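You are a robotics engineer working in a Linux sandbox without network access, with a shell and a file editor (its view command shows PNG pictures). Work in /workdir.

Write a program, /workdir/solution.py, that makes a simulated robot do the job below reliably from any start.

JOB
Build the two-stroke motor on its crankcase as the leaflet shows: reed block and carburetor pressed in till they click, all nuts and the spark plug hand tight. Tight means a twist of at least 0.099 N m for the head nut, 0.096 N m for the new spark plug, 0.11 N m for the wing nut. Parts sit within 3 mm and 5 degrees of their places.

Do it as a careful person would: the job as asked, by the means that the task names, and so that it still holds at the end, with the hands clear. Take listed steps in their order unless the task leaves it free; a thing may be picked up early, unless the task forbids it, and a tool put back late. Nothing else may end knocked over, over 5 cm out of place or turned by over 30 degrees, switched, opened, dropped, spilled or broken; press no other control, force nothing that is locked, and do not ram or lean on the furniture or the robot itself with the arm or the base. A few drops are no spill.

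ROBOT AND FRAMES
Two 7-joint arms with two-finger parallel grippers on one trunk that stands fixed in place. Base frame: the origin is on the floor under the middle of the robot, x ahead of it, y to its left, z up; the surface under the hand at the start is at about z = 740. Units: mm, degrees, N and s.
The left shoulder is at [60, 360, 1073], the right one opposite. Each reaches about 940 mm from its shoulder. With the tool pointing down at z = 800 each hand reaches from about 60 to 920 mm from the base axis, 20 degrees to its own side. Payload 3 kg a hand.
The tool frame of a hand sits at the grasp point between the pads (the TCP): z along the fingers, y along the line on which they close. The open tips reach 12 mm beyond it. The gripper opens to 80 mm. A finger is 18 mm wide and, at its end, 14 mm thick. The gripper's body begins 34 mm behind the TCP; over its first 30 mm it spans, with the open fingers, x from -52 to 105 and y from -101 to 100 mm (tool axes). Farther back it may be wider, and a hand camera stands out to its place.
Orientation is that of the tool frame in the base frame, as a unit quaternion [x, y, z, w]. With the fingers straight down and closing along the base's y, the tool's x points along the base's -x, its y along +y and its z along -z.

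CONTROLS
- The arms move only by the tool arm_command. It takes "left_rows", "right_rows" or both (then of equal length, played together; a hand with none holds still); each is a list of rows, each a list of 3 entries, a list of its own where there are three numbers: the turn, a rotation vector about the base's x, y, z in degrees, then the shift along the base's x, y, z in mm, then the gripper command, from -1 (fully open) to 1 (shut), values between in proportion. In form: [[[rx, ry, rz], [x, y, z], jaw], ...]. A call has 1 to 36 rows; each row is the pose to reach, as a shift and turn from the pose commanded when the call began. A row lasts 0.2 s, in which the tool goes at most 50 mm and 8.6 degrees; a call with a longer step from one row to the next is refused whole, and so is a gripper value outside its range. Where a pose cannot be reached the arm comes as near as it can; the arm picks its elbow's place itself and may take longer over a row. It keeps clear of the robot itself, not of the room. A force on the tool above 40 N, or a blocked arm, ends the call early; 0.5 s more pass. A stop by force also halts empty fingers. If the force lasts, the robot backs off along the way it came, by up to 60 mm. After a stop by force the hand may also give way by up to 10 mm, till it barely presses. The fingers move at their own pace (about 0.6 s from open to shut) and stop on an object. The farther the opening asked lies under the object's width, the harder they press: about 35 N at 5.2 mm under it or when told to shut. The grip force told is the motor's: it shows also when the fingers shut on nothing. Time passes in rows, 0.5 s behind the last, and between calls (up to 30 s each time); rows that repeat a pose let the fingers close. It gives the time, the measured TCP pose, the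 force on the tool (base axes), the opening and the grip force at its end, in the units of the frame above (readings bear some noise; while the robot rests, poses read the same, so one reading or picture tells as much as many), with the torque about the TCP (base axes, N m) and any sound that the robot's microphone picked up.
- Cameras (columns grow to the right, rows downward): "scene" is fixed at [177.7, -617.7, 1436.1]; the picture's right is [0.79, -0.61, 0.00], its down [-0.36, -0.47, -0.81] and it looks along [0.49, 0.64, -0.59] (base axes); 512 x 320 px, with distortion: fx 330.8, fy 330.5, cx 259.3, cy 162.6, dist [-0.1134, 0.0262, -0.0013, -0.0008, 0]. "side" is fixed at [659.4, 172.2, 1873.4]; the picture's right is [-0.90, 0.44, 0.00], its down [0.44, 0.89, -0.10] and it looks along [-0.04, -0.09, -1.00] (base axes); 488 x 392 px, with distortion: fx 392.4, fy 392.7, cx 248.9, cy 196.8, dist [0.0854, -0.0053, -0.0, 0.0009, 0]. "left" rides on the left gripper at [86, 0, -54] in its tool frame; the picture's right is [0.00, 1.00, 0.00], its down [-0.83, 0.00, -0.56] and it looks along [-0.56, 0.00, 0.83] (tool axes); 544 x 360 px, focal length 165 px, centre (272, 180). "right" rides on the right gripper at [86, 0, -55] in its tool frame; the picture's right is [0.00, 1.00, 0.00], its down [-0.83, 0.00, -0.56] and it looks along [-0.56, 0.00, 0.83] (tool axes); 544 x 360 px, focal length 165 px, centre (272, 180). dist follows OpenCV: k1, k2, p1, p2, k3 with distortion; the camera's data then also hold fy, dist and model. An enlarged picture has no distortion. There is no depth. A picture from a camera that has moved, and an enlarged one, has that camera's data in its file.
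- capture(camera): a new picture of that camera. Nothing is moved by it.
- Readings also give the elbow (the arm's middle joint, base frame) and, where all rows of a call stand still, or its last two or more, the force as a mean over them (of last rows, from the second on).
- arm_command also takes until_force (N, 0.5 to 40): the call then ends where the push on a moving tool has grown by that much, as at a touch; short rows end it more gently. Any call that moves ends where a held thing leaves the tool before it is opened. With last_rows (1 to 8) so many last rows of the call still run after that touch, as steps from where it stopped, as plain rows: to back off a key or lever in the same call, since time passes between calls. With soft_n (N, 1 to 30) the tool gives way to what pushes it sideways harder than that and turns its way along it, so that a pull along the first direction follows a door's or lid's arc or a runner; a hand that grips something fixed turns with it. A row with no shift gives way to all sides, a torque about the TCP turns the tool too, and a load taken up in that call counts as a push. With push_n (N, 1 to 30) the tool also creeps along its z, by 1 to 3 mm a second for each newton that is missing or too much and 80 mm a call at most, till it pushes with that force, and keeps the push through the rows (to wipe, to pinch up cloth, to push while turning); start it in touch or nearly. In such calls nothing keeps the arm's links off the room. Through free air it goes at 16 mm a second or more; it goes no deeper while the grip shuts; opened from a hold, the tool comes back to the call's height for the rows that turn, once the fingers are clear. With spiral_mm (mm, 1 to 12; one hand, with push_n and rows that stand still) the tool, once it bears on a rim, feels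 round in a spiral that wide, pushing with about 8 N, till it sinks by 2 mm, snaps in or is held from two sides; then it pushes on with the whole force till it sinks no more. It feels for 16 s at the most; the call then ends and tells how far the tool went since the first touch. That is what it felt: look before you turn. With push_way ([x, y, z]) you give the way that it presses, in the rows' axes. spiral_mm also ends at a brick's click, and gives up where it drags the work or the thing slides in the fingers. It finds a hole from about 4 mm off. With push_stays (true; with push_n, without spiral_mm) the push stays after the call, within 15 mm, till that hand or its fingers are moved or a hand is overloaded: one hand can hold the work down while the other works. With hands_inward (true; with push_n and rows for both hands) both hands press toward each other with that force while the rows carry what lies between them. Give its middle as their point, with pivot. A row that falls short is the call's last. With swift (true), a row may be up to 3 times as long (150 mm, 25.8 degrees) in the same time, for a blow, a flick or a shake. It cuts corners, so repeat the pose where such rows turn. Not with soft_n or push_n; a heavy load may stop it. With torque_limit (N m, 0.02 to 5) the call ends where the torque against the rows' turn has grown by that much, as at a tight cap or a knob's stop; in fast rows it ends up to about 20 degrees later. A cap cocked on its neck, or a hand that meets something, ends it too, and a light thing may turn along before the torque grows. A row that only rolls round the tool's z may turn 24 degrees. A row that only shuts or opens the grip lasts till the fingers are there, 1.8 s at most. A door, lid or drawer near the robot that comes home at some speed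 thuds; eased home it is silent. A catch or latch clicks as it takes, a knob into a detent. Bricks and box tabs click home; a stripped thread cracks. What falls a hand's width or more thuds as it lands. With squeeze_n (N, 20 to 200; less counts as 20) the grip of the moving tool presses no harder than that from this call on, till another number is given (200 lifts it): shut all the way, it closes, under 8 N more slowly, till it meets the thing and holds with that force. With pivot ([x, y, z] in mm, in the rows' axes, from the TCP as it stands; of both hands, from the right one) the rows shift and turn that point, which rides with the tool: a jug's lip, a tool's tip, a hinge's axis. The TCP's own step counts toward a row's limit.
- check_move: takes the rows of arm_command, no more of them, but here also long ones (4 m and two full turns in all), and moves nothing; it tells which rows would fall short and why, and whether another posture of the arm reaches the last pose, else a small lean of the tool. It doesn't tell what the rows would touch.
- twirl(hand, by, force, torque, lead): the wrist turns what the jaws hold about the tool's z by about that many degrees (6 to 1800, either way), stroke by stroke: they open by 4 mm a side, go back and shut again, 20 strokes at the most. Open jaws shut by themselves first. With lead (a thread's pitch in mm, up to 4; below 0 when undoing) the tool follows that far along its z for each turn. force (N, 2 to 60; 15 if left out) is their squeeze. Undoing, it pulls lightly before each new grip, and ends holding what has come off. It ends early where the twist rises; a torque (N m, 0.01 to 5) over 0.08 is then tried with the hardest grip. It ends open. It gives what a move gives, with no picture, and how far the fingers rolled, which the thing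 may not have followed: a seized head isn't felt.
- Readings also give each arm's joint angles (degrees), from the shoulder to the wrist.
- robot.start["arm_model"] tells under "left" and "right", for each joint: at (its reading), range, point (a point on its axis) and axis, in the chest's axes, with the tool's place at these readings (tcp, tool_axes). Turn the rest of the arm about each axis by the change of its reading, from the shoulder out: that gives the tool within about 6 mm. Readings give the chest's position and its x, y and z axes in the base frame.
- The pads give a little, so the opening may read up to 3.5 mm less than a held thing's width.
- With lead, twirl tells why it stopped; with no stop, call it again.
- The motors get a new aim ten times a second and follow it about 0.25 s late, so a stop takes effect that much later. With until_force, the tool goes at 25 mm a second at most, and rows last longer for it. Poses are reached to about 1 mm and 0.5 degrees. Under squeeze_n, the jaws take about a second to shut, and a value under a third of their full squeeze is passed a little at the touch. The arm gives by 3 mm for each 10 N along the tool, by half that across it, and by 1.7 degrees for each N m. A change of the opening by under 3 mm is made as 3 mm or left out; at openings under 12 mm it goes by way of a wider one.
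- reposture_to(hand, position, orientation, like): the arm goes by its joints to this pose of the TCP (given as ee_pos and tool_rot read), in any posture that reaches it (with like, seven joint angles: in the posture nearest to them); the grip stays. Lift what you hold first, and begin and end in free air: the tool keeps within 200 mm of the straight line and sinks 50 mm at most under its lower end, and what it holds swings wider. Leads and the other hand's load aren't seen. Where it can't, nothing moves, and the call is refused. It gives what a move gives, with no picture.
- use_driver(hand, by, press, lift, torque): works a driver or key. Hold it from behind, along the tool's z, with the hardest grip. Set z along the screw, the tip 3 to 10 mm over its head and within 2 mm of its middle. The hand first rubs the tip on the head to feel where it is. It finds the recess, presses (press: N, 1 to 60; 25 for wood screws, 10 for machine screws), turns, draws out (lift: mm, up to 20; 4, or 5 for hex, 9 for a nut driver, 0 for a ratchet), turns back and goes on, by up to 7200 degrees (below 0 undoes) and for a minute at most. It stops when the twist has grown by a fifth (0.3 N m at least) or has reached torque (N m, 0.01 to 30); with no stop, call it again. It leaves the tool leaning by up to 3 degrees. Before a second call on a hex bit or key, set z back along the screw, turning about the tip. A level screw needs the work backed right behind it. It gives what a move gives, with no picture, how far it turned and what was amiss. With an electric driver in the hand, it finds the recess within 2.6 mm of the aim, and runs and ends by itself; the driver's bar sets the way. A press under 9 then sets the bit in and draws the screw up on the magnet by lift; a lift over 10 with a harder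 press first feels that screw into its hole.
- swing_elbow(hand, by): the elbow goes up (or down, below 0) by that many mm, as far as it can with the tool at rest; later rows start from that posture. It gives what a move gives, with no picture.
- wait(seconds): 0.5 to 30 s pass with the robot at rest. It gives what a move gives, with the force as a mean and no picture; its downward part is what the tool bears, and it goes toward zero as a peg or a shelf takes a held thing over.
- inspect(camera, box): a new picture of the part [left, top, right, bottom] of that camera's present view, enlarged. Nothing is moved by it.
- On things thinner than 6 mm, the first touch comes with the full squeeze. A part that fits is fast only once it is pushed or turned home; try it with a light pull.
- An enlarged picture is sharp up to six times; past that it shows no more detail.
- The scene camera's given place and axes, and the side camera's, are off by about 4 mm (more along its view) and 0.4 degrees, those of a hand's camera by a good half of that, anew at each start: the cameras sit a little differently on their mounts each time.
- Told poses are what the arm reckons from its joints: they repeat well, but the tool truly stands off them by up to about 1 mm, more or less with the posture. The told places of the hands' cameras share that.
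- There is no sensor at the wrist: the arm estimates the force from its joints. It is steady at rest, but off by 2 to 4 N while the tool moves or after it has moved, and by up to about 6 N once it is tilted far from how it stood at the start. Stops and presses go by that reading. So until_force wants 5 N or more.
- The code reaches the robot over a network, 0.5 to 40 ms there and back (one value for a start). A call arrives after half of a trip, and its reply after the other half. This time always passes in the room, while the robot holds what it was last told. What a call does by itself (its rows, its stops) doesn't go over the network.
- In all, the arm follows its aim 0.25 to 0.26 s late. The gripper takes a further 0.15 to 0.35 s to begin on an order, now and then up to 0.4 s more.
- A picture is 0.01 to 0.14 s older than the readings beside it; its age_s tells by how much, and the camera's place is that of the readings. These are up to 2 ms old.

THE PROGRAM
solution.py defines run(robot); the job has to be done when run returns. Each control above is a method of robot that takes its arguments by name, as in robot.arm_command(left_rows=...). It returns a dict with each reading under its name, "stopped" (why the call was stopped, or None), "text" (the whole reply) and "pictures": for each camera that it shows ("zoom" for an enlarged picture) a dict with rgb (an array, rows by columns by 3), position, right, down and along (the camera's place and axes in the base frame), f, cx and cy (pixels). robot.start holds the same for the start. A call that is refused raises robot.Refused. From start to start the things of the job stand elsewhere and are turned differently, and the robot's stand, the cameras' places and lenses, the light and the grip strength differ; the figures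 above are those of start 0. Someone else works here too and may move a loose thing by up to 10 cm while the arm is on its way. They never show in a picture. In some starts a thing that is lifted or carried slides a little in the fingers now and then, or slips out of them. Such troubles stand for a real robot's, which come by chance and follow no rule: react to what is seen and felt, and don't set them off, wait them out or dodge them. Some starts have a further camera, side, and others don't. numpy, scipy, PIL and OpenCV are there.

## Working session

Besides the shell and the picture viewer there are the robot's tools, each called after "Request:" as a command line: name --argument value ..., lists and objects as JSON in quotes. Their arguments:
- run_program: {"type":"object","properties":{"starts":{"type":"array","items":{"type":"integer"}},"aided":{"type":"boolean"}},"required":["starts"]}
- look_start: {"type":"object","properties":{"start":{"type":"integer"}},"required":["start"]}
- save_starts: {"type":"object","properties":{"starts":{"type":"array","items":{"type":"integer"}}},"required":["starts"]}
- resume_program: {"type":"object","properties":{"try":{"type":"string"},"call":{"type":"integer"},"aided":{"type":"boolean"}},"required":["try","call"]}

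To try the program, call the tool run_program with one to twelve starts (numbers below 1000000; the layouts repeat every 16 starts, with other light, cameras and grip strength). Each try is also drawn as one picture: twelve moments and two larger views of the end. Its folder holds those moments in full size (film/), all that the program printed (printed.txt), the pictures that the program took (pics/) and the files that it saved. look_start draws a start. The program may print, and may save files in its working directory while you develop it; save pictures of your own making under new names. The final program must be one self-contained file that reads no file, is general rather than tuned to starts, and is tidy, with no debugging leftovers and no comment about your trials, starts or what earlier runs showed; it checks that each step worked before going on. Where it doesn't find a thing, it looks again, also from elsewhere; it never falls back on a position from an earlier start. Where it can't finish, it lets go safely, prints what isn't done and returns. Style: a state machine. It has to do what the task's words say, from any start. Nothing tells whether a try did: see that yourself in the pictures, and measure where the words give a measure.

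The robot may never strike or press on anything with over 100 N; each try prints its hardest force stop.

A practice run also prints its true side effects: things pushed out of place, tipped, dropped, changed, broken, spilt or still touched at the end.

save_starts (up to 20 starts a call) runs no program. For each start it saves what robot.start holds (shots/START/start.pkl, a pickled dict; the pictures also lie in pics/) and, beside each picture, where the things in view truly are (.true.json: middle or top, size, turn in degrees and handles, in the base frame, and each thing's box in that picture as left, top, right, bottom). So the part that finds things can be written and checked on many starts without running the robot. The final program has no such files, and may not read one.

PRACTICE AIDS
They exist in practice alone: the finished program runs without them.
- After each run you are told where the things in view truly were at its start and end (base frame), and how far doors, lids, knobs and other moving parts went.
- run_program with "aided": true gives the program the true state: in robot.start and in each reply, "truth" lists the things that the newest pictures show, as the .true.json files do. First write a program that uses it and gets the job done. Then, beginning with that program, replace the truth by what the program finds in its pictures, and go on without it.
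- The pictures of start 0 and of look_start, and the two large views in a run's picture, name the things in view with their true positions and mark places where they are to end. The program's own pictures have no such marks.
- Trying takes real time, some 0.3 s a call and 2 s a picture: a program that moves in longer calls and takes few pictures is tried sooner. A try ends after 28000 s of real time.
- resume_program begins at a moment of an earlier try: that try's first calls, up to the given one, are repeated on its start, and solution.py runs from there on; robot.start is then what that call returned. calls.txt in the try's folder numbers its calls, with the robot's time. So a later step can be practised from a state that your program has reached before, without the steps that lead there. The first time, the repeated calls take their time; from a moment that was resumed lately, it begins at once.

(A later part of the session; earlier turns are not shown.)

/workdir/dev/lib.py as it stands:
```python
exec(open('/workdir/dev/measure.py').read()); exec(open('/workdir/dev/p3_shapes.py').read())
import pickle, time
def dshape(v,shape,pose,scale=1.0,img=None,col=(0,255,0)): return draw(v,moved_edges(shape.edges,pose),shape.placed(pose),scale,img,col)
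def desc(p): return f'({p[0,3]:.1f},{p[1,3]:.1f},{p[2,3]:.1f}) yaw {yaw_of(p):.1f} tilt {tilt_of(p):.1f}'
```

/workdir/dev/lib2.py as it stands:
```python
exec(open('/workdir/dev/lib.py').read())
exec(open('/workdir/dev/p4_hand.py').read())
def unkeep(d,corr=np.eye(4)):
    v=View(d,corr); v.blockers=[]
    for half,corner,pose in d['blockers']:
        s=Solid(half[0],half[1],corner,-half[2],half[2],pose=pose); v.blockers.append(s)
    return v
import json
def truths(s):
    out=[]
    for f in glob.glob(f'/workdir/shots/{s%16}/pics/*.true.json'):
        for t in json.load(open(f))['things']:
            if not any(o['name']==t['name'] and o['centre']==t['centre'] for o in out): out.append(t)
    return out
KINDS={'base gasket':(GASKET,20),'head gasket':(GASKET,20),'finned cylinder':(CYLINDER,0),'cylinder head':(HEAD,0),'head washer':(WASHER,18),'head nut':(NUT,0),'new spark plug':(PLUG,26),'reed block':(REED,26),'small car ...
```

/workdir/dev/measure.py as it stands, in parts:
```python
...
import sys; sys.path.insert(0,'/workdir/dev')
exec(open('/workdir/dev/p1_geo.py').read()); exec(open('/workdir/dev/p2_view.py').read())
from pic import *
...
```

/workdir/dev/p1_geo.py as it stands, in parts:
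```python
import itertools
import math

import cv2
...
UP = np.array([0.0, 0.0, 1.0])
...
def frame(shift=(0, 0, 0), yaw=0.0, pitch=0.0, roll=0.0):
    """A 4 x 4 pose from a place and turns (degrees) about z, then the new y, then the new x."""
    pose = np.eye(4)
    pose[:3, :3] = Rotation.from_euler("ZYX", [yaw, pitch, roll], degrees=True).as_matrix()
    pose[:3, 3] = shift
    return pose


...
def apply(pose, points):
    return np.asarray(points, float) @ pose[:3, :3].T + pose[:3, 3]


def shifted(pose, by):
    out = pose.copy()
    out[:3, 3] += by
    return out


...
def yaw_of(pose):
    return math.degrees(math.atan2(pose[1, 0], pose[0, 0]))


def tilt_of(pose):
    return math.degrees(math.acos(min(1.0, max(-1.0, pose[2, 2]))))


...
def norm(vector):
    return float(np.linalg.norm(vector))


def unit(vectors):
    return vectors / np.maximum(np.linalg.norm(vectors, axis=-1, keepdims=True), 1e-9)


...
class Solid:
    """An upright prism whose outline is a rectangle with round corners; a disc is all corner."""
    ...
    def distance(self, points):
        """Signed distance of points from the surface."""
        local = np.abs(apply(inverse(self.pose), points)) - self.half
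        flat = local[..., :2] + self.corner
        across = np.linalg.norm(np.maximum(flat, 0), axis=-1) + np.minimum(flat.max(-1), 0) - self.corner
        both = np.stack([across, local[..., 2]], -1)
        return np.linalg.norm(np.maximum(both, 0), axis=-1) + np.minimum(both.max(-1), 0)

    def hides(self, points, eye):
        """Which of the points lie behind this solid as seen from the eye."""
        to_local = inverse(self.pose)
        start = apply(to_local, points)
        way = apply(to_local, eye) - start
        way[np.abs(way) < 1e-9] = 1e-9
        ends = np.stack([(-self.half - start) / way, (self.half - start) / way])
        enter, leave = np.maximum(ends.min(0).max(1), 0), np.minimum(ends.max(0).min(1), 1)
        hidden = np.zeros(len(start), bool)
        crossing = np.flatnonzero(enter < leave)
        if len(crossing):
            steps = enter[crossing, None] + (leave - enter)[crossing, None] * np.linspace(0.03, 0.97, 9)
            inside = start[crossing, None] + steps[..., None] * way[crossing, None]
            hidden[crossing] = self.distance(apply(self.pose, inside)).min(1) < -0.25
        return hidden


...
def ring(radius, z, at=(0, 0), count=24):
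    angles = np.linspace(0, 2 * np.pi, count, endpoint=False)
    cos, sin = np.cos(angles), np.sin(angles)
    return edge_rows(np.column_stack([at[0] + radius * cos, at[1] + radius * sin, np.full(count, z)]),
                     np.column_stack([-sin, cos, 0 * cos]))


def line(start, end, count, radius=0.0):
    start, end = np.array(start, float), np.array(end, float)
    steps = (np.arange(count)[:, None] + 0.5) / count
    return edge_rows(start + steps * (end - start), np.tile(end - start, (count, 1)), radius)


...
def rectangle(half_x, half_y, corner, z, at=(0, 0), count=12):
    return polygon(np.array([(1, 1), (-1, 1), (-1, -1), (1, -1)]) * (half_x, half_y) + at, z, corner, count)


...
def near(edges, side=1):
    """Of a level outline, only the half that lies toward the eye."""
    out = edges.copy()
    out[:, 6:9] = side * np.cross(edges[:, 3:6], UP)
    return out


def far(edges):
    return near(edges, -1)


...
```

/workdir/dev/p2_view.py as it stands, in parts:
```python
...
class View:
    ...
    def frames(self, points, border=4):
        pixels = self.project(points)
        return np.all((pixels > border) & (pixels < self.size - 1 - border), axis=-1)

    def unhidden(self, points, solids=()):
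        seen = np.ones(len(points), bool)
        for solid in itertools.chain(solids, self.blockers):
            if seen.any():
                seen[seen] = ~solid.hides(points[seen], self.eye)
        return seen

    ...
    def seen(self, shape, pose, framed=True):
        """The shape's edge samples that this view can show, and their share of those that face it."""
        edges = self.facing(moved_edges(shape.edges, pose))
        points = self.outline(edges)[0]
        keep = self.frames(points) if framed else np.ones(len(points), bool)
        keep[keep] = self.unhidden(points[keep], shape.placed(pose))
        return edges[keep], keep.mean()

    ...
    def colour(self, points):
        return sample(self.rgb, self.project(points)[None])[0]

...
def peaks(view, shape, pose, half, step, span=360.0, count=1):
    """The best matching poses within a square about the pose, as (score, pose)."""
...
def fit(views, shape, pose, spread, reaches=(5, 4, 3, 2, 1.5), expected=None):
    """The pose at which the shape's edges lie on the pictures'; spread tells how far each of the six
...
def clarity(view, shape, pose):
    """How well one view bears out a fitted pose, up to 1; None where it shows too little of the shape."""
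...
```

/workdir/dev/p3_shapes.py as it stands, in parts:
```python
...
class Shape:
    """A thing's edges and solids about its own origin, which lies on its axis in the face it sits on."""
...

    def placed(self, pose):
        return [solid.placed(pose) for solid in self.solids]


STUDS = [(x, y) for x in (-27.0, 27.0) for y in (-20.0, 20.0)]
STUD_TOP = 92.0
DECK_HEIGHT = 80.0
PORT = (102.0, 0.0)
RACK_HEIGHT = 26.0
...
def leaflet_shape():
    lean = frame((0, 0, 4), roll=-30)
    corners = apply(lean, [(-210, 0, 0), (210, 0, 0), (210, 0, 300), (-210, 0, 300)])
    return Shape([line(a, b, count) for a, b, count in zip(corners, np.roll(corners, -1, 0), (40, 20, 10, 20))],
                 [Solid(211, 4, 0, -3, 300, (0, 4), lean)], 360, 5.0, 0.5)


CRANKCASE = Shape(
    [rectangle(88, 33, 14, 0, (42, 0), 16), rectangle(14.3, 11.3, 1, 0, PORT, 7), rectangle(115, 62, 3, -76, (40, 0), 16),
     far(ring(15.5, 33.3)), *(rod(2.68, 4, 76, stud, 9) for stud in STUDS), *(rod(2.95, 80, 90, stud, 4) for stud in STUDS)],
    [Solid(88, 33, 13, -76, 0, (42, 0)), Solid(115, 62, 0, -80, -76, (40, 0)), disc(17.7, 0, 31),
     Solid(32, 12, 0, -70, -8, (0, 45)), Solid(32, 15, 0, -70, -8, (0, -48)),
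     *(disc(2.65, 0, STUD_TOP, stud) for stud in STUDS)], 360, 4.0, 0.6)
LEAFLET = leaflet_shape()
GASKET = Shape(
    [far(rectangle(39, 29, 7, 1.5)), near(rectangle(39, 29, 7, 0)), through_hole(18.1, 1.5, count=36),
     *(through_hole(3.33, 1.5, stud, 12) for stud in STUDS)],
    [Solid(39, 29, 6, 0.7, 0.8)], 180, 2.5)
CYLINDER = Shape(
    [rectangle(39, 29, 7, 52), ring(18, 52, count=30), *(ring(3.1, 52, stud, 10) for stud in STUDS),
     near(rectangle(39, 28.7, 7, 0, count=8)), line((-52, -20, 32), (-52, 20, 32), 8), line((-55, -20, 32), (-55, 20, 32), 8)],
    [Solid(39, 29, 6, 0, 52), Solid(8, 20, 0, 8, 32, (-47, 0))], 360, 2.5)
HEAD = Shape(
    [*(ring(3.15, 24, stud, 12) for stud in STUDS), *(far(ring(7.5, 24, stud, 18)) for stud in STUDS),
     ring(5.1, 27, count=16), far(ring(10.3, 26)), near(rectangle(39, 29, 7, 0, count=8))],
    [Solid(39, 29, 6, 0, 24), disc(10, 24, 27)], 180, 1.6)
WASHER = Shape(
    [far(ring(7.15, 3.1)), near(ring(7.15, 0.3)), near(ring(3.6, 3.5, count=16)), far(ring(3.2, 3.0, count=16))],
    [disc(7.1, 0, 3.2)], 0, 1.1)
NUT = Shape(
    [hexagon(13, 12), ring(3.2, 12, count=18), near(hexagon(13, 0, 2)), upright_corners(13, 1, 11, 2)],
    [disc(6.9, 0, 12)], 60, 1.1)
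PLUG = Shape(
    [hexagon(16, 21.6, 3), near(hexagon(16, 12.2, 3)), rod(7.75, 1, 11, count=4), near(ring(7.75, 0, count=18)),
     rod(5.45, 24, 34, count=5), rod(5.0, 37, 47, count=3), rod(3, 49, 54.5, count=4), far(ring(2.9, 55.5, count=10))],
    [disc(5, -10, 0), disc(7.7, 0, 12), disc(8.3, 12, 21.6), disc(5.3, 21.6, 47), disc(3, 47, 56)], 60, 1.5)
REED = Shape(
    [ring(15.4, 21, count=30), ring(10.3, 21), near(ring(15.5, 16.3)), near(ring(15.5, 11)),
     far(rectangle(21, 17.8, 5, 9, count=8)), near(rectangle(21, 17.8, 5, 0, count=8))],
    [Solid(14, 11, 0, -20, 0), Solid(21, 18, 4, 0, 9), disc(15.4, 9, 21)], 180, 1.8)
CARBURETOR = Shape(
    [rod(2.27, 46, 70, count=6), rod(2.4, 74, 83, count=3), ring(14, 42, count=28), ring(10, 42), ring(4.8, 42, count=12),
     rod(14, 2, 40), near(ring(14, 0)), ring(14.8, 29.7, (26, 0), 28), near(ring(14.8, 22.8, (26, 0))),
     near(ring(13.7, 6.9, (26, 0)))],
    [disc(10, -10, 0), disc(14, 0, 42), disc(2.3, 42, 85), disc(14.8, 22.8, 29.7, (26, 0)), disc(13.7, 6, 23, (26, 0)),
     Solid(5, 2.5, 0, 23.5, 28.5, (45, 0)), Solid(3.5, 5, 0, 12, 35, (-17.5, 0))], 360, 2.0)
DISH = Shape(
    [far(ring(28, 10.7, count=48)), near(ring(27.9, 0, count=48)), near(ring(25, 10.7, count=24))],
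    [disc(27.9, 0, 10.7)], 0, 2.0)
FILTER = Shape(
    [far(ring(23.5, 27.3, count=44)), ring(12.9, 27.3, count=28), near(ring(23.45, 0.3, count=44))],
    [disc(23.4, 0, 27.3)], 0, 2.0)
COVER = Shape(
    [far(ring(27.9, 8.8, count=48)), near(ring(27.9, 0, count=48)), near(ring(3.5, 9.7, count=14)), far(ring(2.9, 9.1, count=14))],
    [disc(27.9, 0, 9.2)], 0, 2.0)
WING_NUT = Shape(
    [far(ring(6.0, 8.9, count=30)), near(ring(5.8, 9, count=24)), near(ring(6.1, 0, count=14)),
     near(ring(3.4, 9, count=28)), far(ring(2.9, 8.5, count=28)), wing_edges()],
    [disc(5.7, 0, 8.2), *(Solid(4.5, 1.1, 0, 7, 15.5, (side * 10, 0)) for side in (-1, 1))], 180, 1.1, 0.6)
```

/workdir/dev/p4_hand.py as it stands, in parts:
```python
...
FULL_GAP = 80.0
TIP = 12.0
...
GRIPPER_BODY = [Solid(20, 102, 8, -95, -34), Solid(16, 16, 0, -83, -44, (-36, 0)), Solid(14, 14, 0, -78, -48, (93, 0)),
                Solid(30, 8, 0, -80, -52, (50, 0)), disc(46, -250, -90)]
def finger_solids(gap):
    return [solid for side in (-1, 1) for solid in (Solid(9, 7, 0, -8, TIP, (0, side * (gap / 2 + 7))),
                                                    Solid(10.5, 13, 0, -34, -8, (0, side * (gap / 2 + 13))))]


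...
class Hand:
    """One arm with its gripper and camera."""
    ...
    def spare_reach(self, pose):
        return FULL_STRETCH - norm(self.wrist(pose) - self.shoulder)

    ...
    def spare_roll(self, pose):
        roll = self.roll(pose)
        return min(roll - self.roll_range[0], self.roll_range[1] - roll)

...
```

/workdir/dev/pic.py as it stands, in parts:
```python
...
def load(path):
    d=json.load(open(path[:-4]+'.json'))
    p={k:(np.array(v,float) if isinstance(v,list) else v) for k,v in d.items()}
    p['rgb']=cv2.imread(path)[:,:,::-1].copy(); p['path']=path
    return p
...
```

View /workdir/pics/m.png

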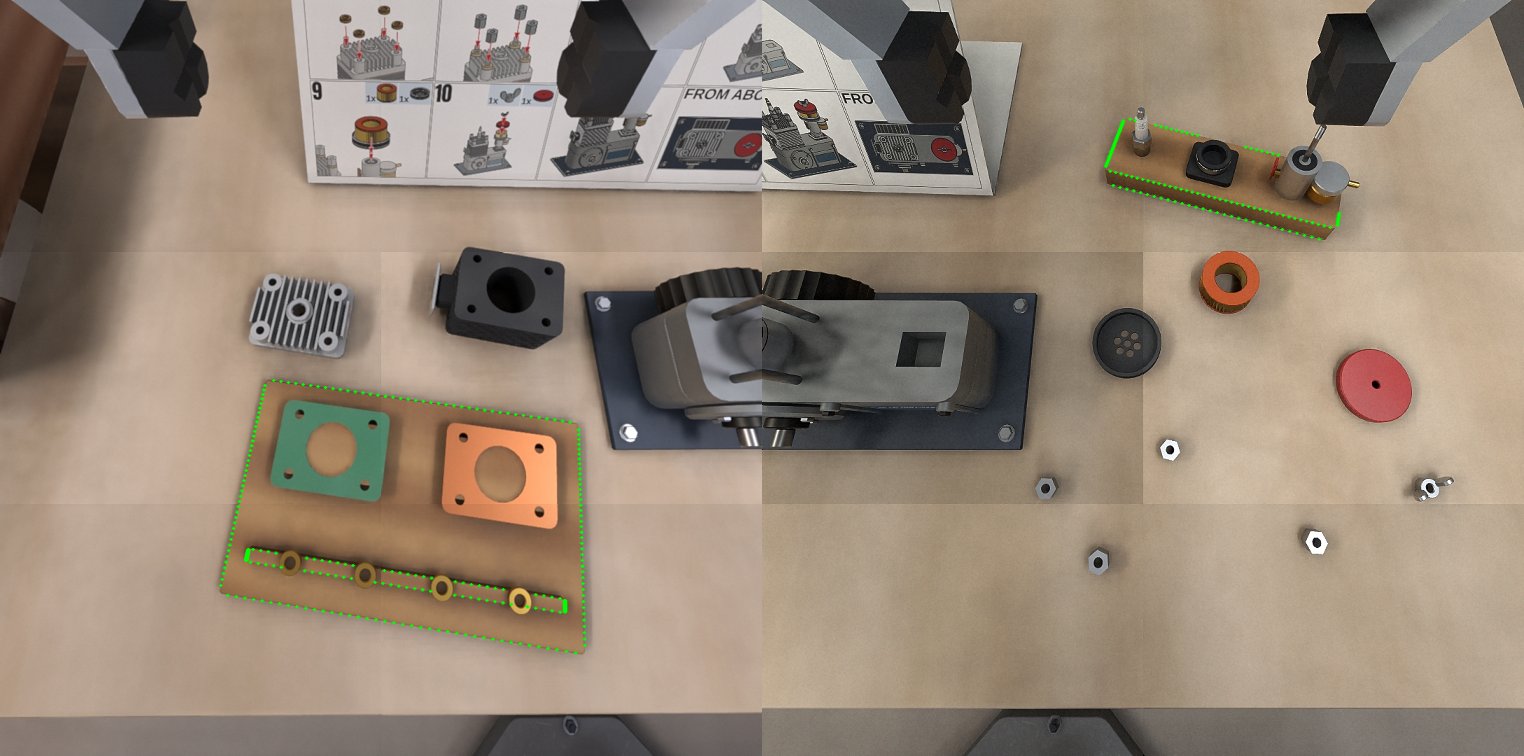

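```bash
cd /workdir; python - <<'E'
s=open('dev/p1_geo.py').read()
s=s.replace("import itertools\nimport math\n","import functools\nimport itertools\nimport math\nfrom dataclasses import dataclass\n")
s=s.replace('''    def hides(self, points, eye):''','''    def points(self, spacing):
        """Points all over the surface."""
        marks = [np.linspace(-half, half, math.ceil(2 * half / spacing) + 1) for half in self.half]
        faces = [np.meshgrid(*marks[:axis], marks[axis][[0, -1]], *marks[axis + 1:]) for axis in range(3)]
        local = np.vstack([np.stack(face, -1).reshape(-1, 3) for face in faces])
        core = np.clip(local[:, :2], self.corner - self.half[:2], self.half[:2] - self.corner)
        beyond = local[:, :2] - core
        local[:, :2] = core + unit(beyond) * np.minimum(np.linalg.norm(beyond, axis=1, keepdims=True), self.corner)
        return apply(self.pose, local)

    def hides(self, points, eye):''')
open('dev/p1_geo.py','w').write(s)
s=open('dev/p3_shapes.py').read()
s=s.replace('''LEAFLET = leaflet_shape()
''','''LEAFLET = leaflet_shape()
BOARD = Shape(
    [far(rectangle(120, 70, 3, 9.5, count=16)), near(rectangle(120, 70, 3, 0, count=16)),
     *(line((-104, y, 18), (104, y, 18), 12) for y in (-47.6, -40.4))],
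    [Solid(120, 70, 0, 0, 10), Solid(105, 3.7, 0, 10, 18, (0, -44)), *(Solid(30, 21, 0, 10, 20, (x, 28.5)) for x in (-60, 60))],
    360, 4.0)
RACK = Shape(
    [rectangle(105, 30, 3, 25.5, count=14), near(rectangle(105, 30, 3, 0, count=14))],
    [Solid(105, 30, 0, 0, RACK_HEIGHT)], 180, 4.0)
''')
s=s.replace('''    def placed(self, pose):
        return [solid.placed(pose) for solid in self.solids]
''','''    def placed(self, pose):
        return [solid.placed(pose) for solid in self.solids]

    @functools.cached_property
    def hull(self):
        return np.vstack([solid.points(12) for solid in self.solids])
''')
open('dev/p3_shapes.py','w').write(s)
E
cat > dev/p3b_parts.py <<'E'


# ---------------------------------------------------------------- the parts and the leaflet's steps

@dataclass(frozen=True)
class Grip:
    """How the fingers may take a part: across what width, how far down (the height of their ends over the part's
    origin), from which sides, how far the tool may lean about the closing line and how far across it."""
    width: float
    tip: float
    angles: tuple
    pitch: int = 0
    rock: int = 0
    room: float = 8.0
    squeeze: float = 200.0


@dataclass(frozen=True)
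class Tint:
    """Limits of a top face's colour: log of red over green, and of green over blue."""
    radius: float
    height: float
    red: tuple = (-0.25, 0.28)
    yellow: tuple = (-0.25, 0.28)


@dataclass(frozen=True, eq=False)
class Kind:
    """A kind of part. It lies `rest` above the bench, meets its guide `entry` above its seat and may be let go
    between the two heights of `release` above it."""
    name: str
    shape: Shape
    rest: float
    tint: Tint
    grip: Grip
    entry: float
    release: tuple
    finish: str = "drop"
    clear: float = 0.5


@dataclass(eq=False)
class Thing:
    kind: Kind
    pose: np.ndarray

    @property
    def solids(self):
        return self.kind.shape.placed(self.pose)


BY_SIDES = (0, 180)
BY_FLATS = tuple(range(30, 390, 60))
ALL_ROUND = tuple(range(0, 360, 15))
GASKET_GRIP = Grip(58, -4, BY_SIDES, pitch=25, squeeze=20)

BASE_GASKET = Kind("base gasket", GASKET, 20, Tint(23, 1.5, (-1.5, -0.15), (-0.2, 0.8)), GASKET_GRIP, STUD_TOP, (5, 64))
BARREL = Kind("cylinder", CYLINDER, 0, Tint(23, 52), Grip(58, 40, BY_SIDES, pitch=30, rock=8), 90.5, (0, 10))
HEAD_GASKET = Kind("head gasket", GASKET, 20, Tint(23, 1.5, (0.1, 1.0), (0.1, 1.0)), GASKET_GRIP, 38.5, (5, 16))
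CYLINDER_HEAD = Kind("cylinder head", HEAD, 0, Tint(7.5, 27), Grip(58, 8, BY_SIDES, pitch=30, rock=8), 37, (0, 6), clear=0.45)
HEAD_WASHER = Kind("washer", WASHER, 18, Tint(5.3, 3.5, (-0.2, 0.6), (0.25, 1.4)), Grip(14.2, -3, ALL_ROUND, room=6), 13, (4, 8))
HEAD_NUT = Kind("head nut", NUT, 0, Tint(5, 12), Grip(13, 3, BY_FLATS, room=6), 9.5, (0, 0), "screw")
SPARK_PLUG = Kind("spark plug", PLUG, RACK_HEIGHT, Tint(1, 55), Grip(10.9, 24, ALL_ROUND, pitch=50), 10, (0, 0), "screw", 0.45)
REED_BLOCK = Kind("reed block", REED, RACK_HEIGHT, Tint(12.8, 21), Grip(30.8, 10.5, ALL_ROUND, pitch=55, room=6), 20, (0, 0), "press")
CARB = Kind("carburetor", CARBURETOR, RACK_HEIGHT, Tint(12, 42), Grip(4.6, 46, ALL_ROUND, pitch=50), 10, (0, 0), "press", 0.45)
FILTER_DISH = Kind("filter dish", DISH, 0, Tint(19, 3), Grip(56, 2, ALL_ROUND, pitch=25), 43, (0, 0))
PLEATED_FILTER = Kind("pleated filter", FILTER, 0, Tint(18, 27.3, (0.3, 1.5), (0.2, 1.2)), Grip(47, 12, ALL_ROUND, pitch=25, squeeze=20), 40, (0, 0))
FILTER_COVER = Kind("filter cover", COVER, 0, Tint(18, 9.7, (0.3, 1.8), (-0.3, 0.3)), Grip(56, 2, ALL_ROUND, pitch=25), 12, (0, 0))
WING = Kind("wing nut", WING_NUT, 0, Tint(4.7, 9), Grip(31, 5, (90, 270), room=6), 9, (0, 0), "screw", 0.45)

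CROSSWISE = [STUDS[index] for index in (3, 0, 1, 2)]

# Each step: the part, its seat in the crankcase's frame, and the part that guides it where the crankcase doesn't.
STEPS = [
    (BASE_GASKET, (0, 0, 0), None),
    (BARREL, (0, 0, 1.5), None),
    (HEAD_GASKET, (0, 0, 53.5), None),
    (CYLINDER_HEAD, (0, 0, 55), None),
    *((HEAD_WASHER, (*stud, 79), None) for stud in CROSSWISE),
    *((HEAD_NUT, (*stud, 82.5), None) for stud in CROSSWISE),
    (SPARK_PLUG, (0, 0, 83), CYLINDER_HEAD),
    (REED_BLOCK, (*PORT, 0), None),
    (CARB, (*PORT, 21), REED_BLOCK),
    (FILTER_DISH, (*PORT, 63), CARB),
    (PLEATED_FILTER, (*PORT, 66), CARB),
    (FILTER_COVER, (*PORT, 88), CARB),
    (WING, (*PORT, 97), CARB),
]
E
cat > dev/p5_plan.py <<'E'


# ---------------------------------------------------------------- planning grasps and ways

MARGINS = (2, 4, 7, 12)
LEAST_REACH, LEAST_ROLL = 7.0, 12.0


class Terrain:
    """The heights of all that stands on the bench, on a 1 mm grid, widened by each of the margins."""
    CORNER, SIZE = np.array([380, -850]), np.array([800, 1600])

    def __init__(self, solids, bench):
        points = np.vstack([solid.points(1.5) for solid in solids])
        heights = np.full(self.SIZE, bench, np.float32)
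        np.maximum.at(heights, self.cells(points), points[:, 2].astype(np.float32))
        self.maps = []
        for more in np.diff((0, *MARGINS)):
            heights = cv2.dilate(heights, cv2.getStructuringElement(cv2.MORPH_ELLIPSE, (2 * more + 1, 2 * more + 1)))
            self.maps.append(heights)

    def cells(self, points):
        return tuple(np.clip(np.rint(points[:, :2] - self.CORNER).astype(int), 0, self.SIZE - 1).T)

    def headroom(self, points):
        """For each margin, how far the points are at least above the terrain."""
        cells = self.cells(points)
        return np.array([np.min(points[:, 2] - heights[cells]) for heights in self.maps])


BODY_POINTS = np.vstack([solid.points(3 if index < 4 else 12) for index, solid in enumerate(GRIPPER_BODY)])
BODY_POINTS = BODY_POINTS[(BODY_POINTS[:, 2] > -90) | (np.hypot(*BODY_POINTS[:, :2].T) < 47)]
ARM_RING = ring(55, -50, count=12)[:, :3]


@functools.lru_cache(maxsize=None)
def finger_points(gap):
    return np.vstack([solid.points(3) for solid in finger_solids(gap)])


def headroom(hand, pose, gap, terrain):
    """For each margin, how far the hand could sink from this pose before it comes that near to anything."""
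    wrist = hand.wrist(pose)
    arm = [wrist + share * (hand.shoulder - wrist) + ARM_RING for share in (0, 0.1, 0.2)]
    body = terrain.headroom(np.vstack([apply(pose, BODY_POINTS), *arm])) - MARGINS
    return np.minimum(body, terrain.headroom(apply(pose, finger_points(gap))) - 1.0)


def strain(hand, pose, gap, terrain, give=0.0):
    """How awkward a pose is, infinite where it can't be taken, and how far it has to be raised (`give` at most)."""
    reach, roll = hand.spare_reach(pose), hand.spare_roll(pose)
    if reach < LEAST_REACH or roll < LEAST_ROLL:
        return math.inf, 0.0
    room = headroom(hand, pose, gap, terrain)
    if room[0] + give < 0:
        return math.inf, 0.0
    raised = max(0.0, -room[1] if room[1] + give >= 0 else -room[0])
    tightness = np.dot(room + raised < 0, (0, 30, 8, 3))
    return tightness + 0.3 * raised + max(0, 25 - reach) + 0.3 * max(0, 50 - roll) + 0.02 * abs(hand.roll(pose)), raised


def hold_for(grip, angle, pitch):
    """The tool's pose in the frame of the part that it holds."""
    lean = math.radians(pitch)
    return frame((0, 0, grip.tip + TIP * math.cos(lean) + 9 * abs(math.sin(lean))), angle, 180 + pitch)


def open_gap(grip):
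    return min(FULL_GAP, grip.width + 2 * grip.room)


@dataclass
class Plan:
    """One hand's way to take a thing and set it down, turned by `yaw` on its seat and let go `release` above it."""
    cost: float
    hand: Hand
    thing: Thing
    hold: np.ndarray
    rock: float
    yaw: float
    release: float

    @property
    def grasp(self):
        return self.thing.pose @ self.hold @ frame(roll=self.rock)


def plans_for(hand, thing, seat, release, here, there, upright=False):
    """All ways in which the hand can take the thing from the terrain `here` to the seat in the terrain `there`."""
    grip, period = thing.kind.grip, thing.kind.shape.period
    gap = open_gap(grip)

    @functools.lru_cache(maxsize=None)
    def setting_down(angle, pitch):
        pose = shifted(seat @ hold_for(grip, angle, pitch), release[0] * UP)
        return strain(hand, pose, gap, there, release[1] - release[0])

    pitches = [0] if upright else range(-grip.pitch, grip.pitch + 1, 5)
    rocks = np.unique(np.linspace(-grip.rock, grip.rock, 7))
    for angle, pitch, rock in itertools.product(grip.angles, pitches, rocks):
        hold = hold_for(grip, angle, pitch)
        cost = strain(hand, thing.pose @ hold @ frame(roll=rock), gap, here)[0] + 0.8 * abs(pitch) + 3 * abs(rock)
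        if cost < math.inf:
            for yaw in range(0, 360, period if period > 60 else 15):
                more, raised = setting_down((angle + yaw) % 360, pitch)
                if more < math.inf:
                    yield Plan(cost + more, hand, thing, hold, rock, yaw, release[0] + raised)
E
cat > dev/p5b_find.py <<'E'


# ---------------------------------------------------------------- finding things

def lying(shape, shift, rise, turn):
    """A spread for a thing that stands level."""
    return np.array([shift, shift, rise, 0.01, 0.01, turn if shape.period else 0.01])


def has_tint(view, kind, pose):
    tint = kind.tint
    spots = apply(pose, ring(tint.radius, tint.height)[:, :3])
    spots = spots[view.frames(spots) & view.unhidden(spots)]
    if len(spots) < 4:
        return True
    red, green, blue = np.median(np.log(view.colour(spots) + 8), axis=0)
    return tint.red[0] < red - green < tint.red[1] and tint.yellow[0] < green - blue < tint.yellow[1]


def sightings(view, shape, area, height, count, yaw=0.0, span=360.0):
    """The likeliest poses of a level shape at this height within the area (its two corners), as (clarity, pose)."""
    step = max(shape.step, min(shape.radius / 12, 3.0))
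    marks = [np.arange(low + 60, high + 59, 120) for low, high in zip(*area)]
    found = [peak for x, y in itertools.product(*marks)
             for peak in peaks(view, shape, frame((x, y, height), yaw), 60 + step, step, span, min(count, 3))]
    poses = [fit([view], shape, pose, lying(shape, 4, 0.5, 8), (3, 2, 1.5))
             for _, pose in sorted(found, key=lambda peak: -peak[0])[:count]]
    return sorted(((clarity(view, shape, pose) or 0.0, pose) for pose in poses), key=lambda seen: -seen[0])


def apart(first, second):
    reach = max(first.kind.shape.radius, second.kind.shape.radius)
    return norm((first.pose - second.pose)[:2, 3]) > 0.8 * reach


def sort_out(seen, wanted, taken):
    """Of sighted things, clearest first, those that don't stand in another's place, as many of a kind as wanted."""
    chosen = []
    for _, thing in sorted(seen, key=lambda one: -one[0]):
        over = thing.pose[:3, 3] + np.outer(np.arange(2, 200, 4), UP)
        if (sum(other.kind is thing.kind for other in chosen) < wanted.count(thing.kind)
                and all(apart(thing, other) for other in chosen) and all(solid.distance(over).min() > 2 for solid in taken)):
            chosen.append(thing)
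    return chosen
E
cat > dev/lib3.py <<'E'
import sys, types
sys.path.insert(0,'/workdir/dev')
exec(open('/workdir/dev/lib2.py').read())
for f in ('p3b_parts','p5_plan','p5b_find'): exec(open(f'/workdir/dev/{f}.py').read())
def hands(s):
    r=types.SimpleNamespace(start=pickle.load(open(f'/workdir/shots/{s%16}/start.pkl','rb')))
    return [Hand(r,h) for h in('left','right')]
E
cat > dev/t7.py <<'E'
exec(open('/workdir/dev/lib3.py').read())
for s in map(int,sys.argv[1:]):
    d=pickle.load(open(glob.glob(f'/workdir/runs/0??_start{s}/survey.pkl')[-1],'rb')); t=time.time()
    wanted=[k for k,_,_ in STEPS]; seen=[]; fx={BOARD:[],RACK:[]}
    H=hands(s); E=d['left']['engine']; z=E[2,3]-80
    L=max((q for h in H for q in sightings(h.first_view,LEAFLET,((800,E[1,3]-120),(1040,E[1,3]+360)),z,2,-90,50)),key=lambda q:q[0])
    for h in('left','right'):
        v=unkeep(d[h]['survey'],d[h]['correction']); E=d[h]['engine']; y0=E[1,3]+(250 if h=='left' else -250); z=E[2,3]-80
        area=((500,y0-240),(980,y0+240))
        for sh in fx: fx[sh]+=sightings(v,sh,area,z,3)
        for k in dict.fromkeys(wanted):
            seen+=[(c,Thing(k,p)) for c,p in sightings(v,k.shape,area,z+k.rest,wanted.count(k)+5) if c>k.clear and has_tint(v,k,p)]
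    out=sort_out(seen,wanted,CRANKCASE.placed(E)+LEAFLET.placed(L[1]))
    cl={id(t_):c for c,t_ in seen}
    fx={sh:sorted(f,key=lambda q:-q[0]) for sh,f in fx.items()}
    print(s,len(out),round(time.time()-t),'leaf %.2f'%L[0],[(round(f[0][0],2),f[0][1][:2,3].round(),round(yaw_of(f[0][1]))) for f in fx.values()],' '.join(f'{q.kind.name.split()[-1][:4]}{cl[id(q)]:.2f}' for q in out))
    pickle.dump(dict(E=E,L=L[1],B=fx[BOARD][0][1],R=fx[RACK][0][1],T=[(q.kind.name,q.pose) for q in out]),open(f'/workdir/dev/lay{s}.pkl','wb'))
E
python dev/t7.py 0 1 2 3 4 > /tmp/o1 & python dev/t7.py 5 6 7 8 > /tmp/o2; wait; cat /tmp/o1 /tmp/o2
```

```text
0 19 48 leaf 0.60 [(0.77, array([638., 311.]), -98), (0.66, array([ 907., -239.]), 74)] dish0.84 cove0.84 filt0.83 cyli0.83 gask0.81 gask0.81 wash0.77 wash0.77 wash0.77 wash0.76 nut0.72 nut0.69 nut0.68 carb0.68 nut0.67 head0.67 bloc0.65 plug0.64 nut0.53
1 19 45 leaf 0.48 [(0.78, array([664., 365.]), -104), (0.67, array([ 868., -212.]), -73)] dish0.84 filt0.83 cove0.82 gask0.81 cyli0.78 gask0.78 wash0.76 nut0.75 wash0.75 wash0.75 wash0.71 nut0.69 nut0.68 bloc0.68 plug0.66 carb0.64 nut0.63 head0.63 nut0.54
2 19 45 leaf 0.49 [(0.79, array([644., 349.]), -91), (0.71, array([ 893., -242.]), 56)] dish0.84 cove0.84 filt0.83 cyli0.82 gask0.82 gask0.79 nut0.76 wash0.75 wash0.75 wash0.74 wash0.73 nut0.71 nut0.69 carb0.68 bloc0.67 head0.65 nut0.65 plug0.63 nut0.49
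3 19 44 leaf 0.58 [(0.77, array([668., 335.]), -88), (0.67, array([ 876., -236.]), 82)] dish0.84 cyli0.83 cove0.82 filt0.82 gask0.81 wash0.79 wash0.79 gask0.76 wash0.76 wash0.75 nut0.73 bloc0.67 nut0.67 nut0.66 head0.65 plug0.64 carb0.64 nut0.62 nut0.47
4 19 37 leaf 0.48 [(0.74, array([682., 343.]), -91), (0.69, array([ 882., -256.]), 69)] dish0.84 filt0.82 cove0.82 cyli0.82 gask0.82 wash0.76 nut0.75 gask0.75 wash0.75 wash0.72 nut0.72 wash0.71 nut0.71 nut0.70 plug0.69 head0.66 bloc0.66 carb0.65 nut0.50
5 19 42 leaf 0.52 [(0.79, array([659., 111.]), -92), (0.73, array([ 891., -462.]), -65)] cove0.83 filt0.83 cyli0.82 gask0.81 gask0.80 dish0.77 wash0.77 wash0.75 wash0.73 wash0.73 bloc0.70 nut0.68 nut0.67 head0.65 nut0.64 nut0.63 carb0.62 plug0.58 nut0.48
6 19 44 leaf 0.52 [(0.79, array([663., 324.]), -75), (0.68, array([ 882., -228.]), 78)] cove0.83 filt0.83 cyli0.82 dish0.82 gask0.82 wash0.78 wash0.78 gask0.77 wash0.76 nut0.76 wash0.74 nut0.69 bloc0.69 nut0.68 plug0.65 head0.65 nut0.64 carb0.64 nut0.53
7 19 45 leaf 0.63 [(0.76, array([641., 342.]), -77), (0.69, array([ 864., -275.]), 79)] cove0.83 filt0.83 gask0.81 cyli0.81 dish0.80 wash0.78 gask0.77 wash0.75 wash0.74 wash0.73 nut0.70 nut0.69 bloc0.68 nut0.68 plug0.67 nut0.66 carb0.64 head0.63 nut0.51
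8 19 46 leaf 0.47 [(0.78, array([663., 320.]), -96), (0.7, array([ 844., -275.]), -78)] dish0.84 cove0.83 filt0.83 cyli0.81 gask0.81 gask0.79 wash0.78 wash0.78 wash0.77 wash0.74 nut0.73 nut0.70 bloc0.70 nut0.69 nut0.66 carb0.63 head0.62 plug0.59 nut0.54
```

```bash
cd /workdir; sed -i 's/9, (0, 0), "screw", 0.45)$/9, (0, 0), "screw", 0.38)/' dev/p3b_parts.py; cat > dev/t8.py <<'E'
exec(open('/workdir/dev/lib3.py').read())
KN={k.name:k for k,_,_ in STEPS}
for s in map(int,sys.argv[1:]):
    d=pickle.load(open(f'/workdir/dev/lay{s}.pkl','rb')); H=hands(s); E=d['E']; t=time.time()
    loose=[Thing(KN[n],p) for n,p in d['T']]; fitted=[]
    fix=CRANKCASE.placed(E)+LEAFLET.placed(d['L'])+BOARD.placed(d['B'])+RACK.placed(d['R'])
    o=[]
    for kind,at,guide in STEPS:
        seat=E@frame(at); sol=fix+[q for th in loose+fitted for q in th.solids]
        here=Terrain(sol,E[2,3]-80); 
        up=kind.finish=='screw'
        if up: seat=shifted(seat,kind.entry*UP)
        there=Terrain(sol+kind.shape.placed(seat),E[2,3]-80) if kind.finish=='press' else here
        P=[p for h in H for th in loose if th.kind is kind for p in plans_for(h,th,seat,kind.release,here,there)]
        if P:
            p=min(P,key=lambda p:p.cost); th=p.thing
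            o.append(f"{kind.name.split()[-1][:4]}:{p.hand.side[0]}{p.cost:.0f}"+(f"/p{tilt_of(p.hold@frame(pitch=180)):.0f}" if tilt_of(p.hold@frame(pitch=180))>1 else '')+(f"/r{p.rock:.0f}" if p.rock else '')+(f"/d{p.release:.0f}" if p.release>kind.release[0] else ''))
        else:
            th=min((q for q in loose if q.kind is kind),key=lambda q:-q.pose[1,3]); o.append(kind.name.split()[-1][:4].upper()+'!')
        loose.remove(th); fitted.append(Thing(kind,E@frame(at)))
    print(s,round(time.time()-t),*o)
E
python dev/t8.py 0 1 2 3 4 > /tmp/o1 & python dev/t8.py 5 6 7 8 > /tmp/o2; wait; cat /tmp/o1 /tmp/o2
```

```text
0 5 gask:l32/d54 cyli:l20/d8 gask:l9 head:l30/r5 wash:l23/d4 wash:l23/d4 wash:l24/d4 wash:l16/d7 nut:l11 nut:l12 NUT! nut:r11 plug:r53/p40 BLOC! carb:r30/p15 dish:r15 filt:r3 cove:r4 nut:r12
1 5 gask:l32/d54 CYLI! gask:l9 head:l6 wash:l23/d4 wash:l23/d4 wash:l24/d4 wash:l24/d4 nut:l11 nut:l12 nut:l28 nut:r11 plug:r15/p15 bloc:r41/p20 carb:r33/p20 dish:r15 filt:r3 cove:r8/p5 nut:r12
2 5 gask:l32/d54 cyli:l62/p5/r-5/d10 gask:l9 head:l22/p10 wash:l23/d4 wash:l23/d4 wash:l17/d7 wash:l24/d4 nut:l11 nut:l11 NUT! nut:r11 plug:r57/p45 bloc:r46/p25 carb:r17/p10 dish:r15 filt:r3 cove:r4 nut:r12
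3 4 gask:l32/d54 cyli:l19/d8 gask:l9 head:l5 wash:l23/d4 wash:l24/d4 wash:l17/d7 wash:l24/d4 nut:l11 nut:l11 NUT! nut:r11 plug:r26/p25 bloc:r43/p15 carb:r20/p15 dish:r15 filt:r3 cove:r4 nut:r12
4 4 gask:l32/d54 cyli:l20/d9 gask:l9 head:l6 wash:l23/d4 wash:l24/d4 wash:l24/d4 wash:l24/d4 nut:l11 nut:l11 nut:l12 nut:r11 plug:r31/p35 bloc:r44/p25 carb:r16/p10 dish:r15 filt:r3 cove:r4 nut:r12
5 5 gask:r55/p25/d63 CYLI! gask:r9 head:l63/p25/r-3 wash:r23/d4 wash:r17/d7 wash:r23/d4 wash:r28/d4 nut:r11 nut:r12 nut:r12 nut:r12 plug:r12/p10 bloc:r41/p20 carb:r51/p25 dish:r29/p15 filt:r3 cove:r4 nut:r12
6 5 gask:l32/d54 cyli:l20/d9 gask:l9 head:l61/p25/r-8 wash:l18/d7 wash:l23/d4 wash:l24/d4 wash:l24/d4 nut:l11 nut:l12 nut:l27 nut:r12 plug:r31/p35 bloc:r46/p25 carb:r22/p10 dish:r15 filt:r3 cove:r4 nut:r12
7 5 gask:l32/d54 cyli:l20/d9 gask:l9 head:l12/p5 wash:l23/d4 wash:l16/d7 wash:l24/d4 wash:l24/d4 nut:l12 NUT! NUT! nut:r11 plug:r19/p20 bloc:r35/p15 carb:r12/p5 dish:r42/p25 filt:r3 cove:r4 nut:r12
8 5 gask:l32/d54 cyli:l23/p5/d10 gask:l9 head:l6 wash:l23/d4 wash:l23/d4 wash:l24/d4 wash:l17/d7 nut:l11 nut:l12 nut:l24 nut:r11 plug:r12/p10 bloc:r27/p5 carb:r20/p10 dish:r16 filt:r3 cove:r4 nut:r12
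```

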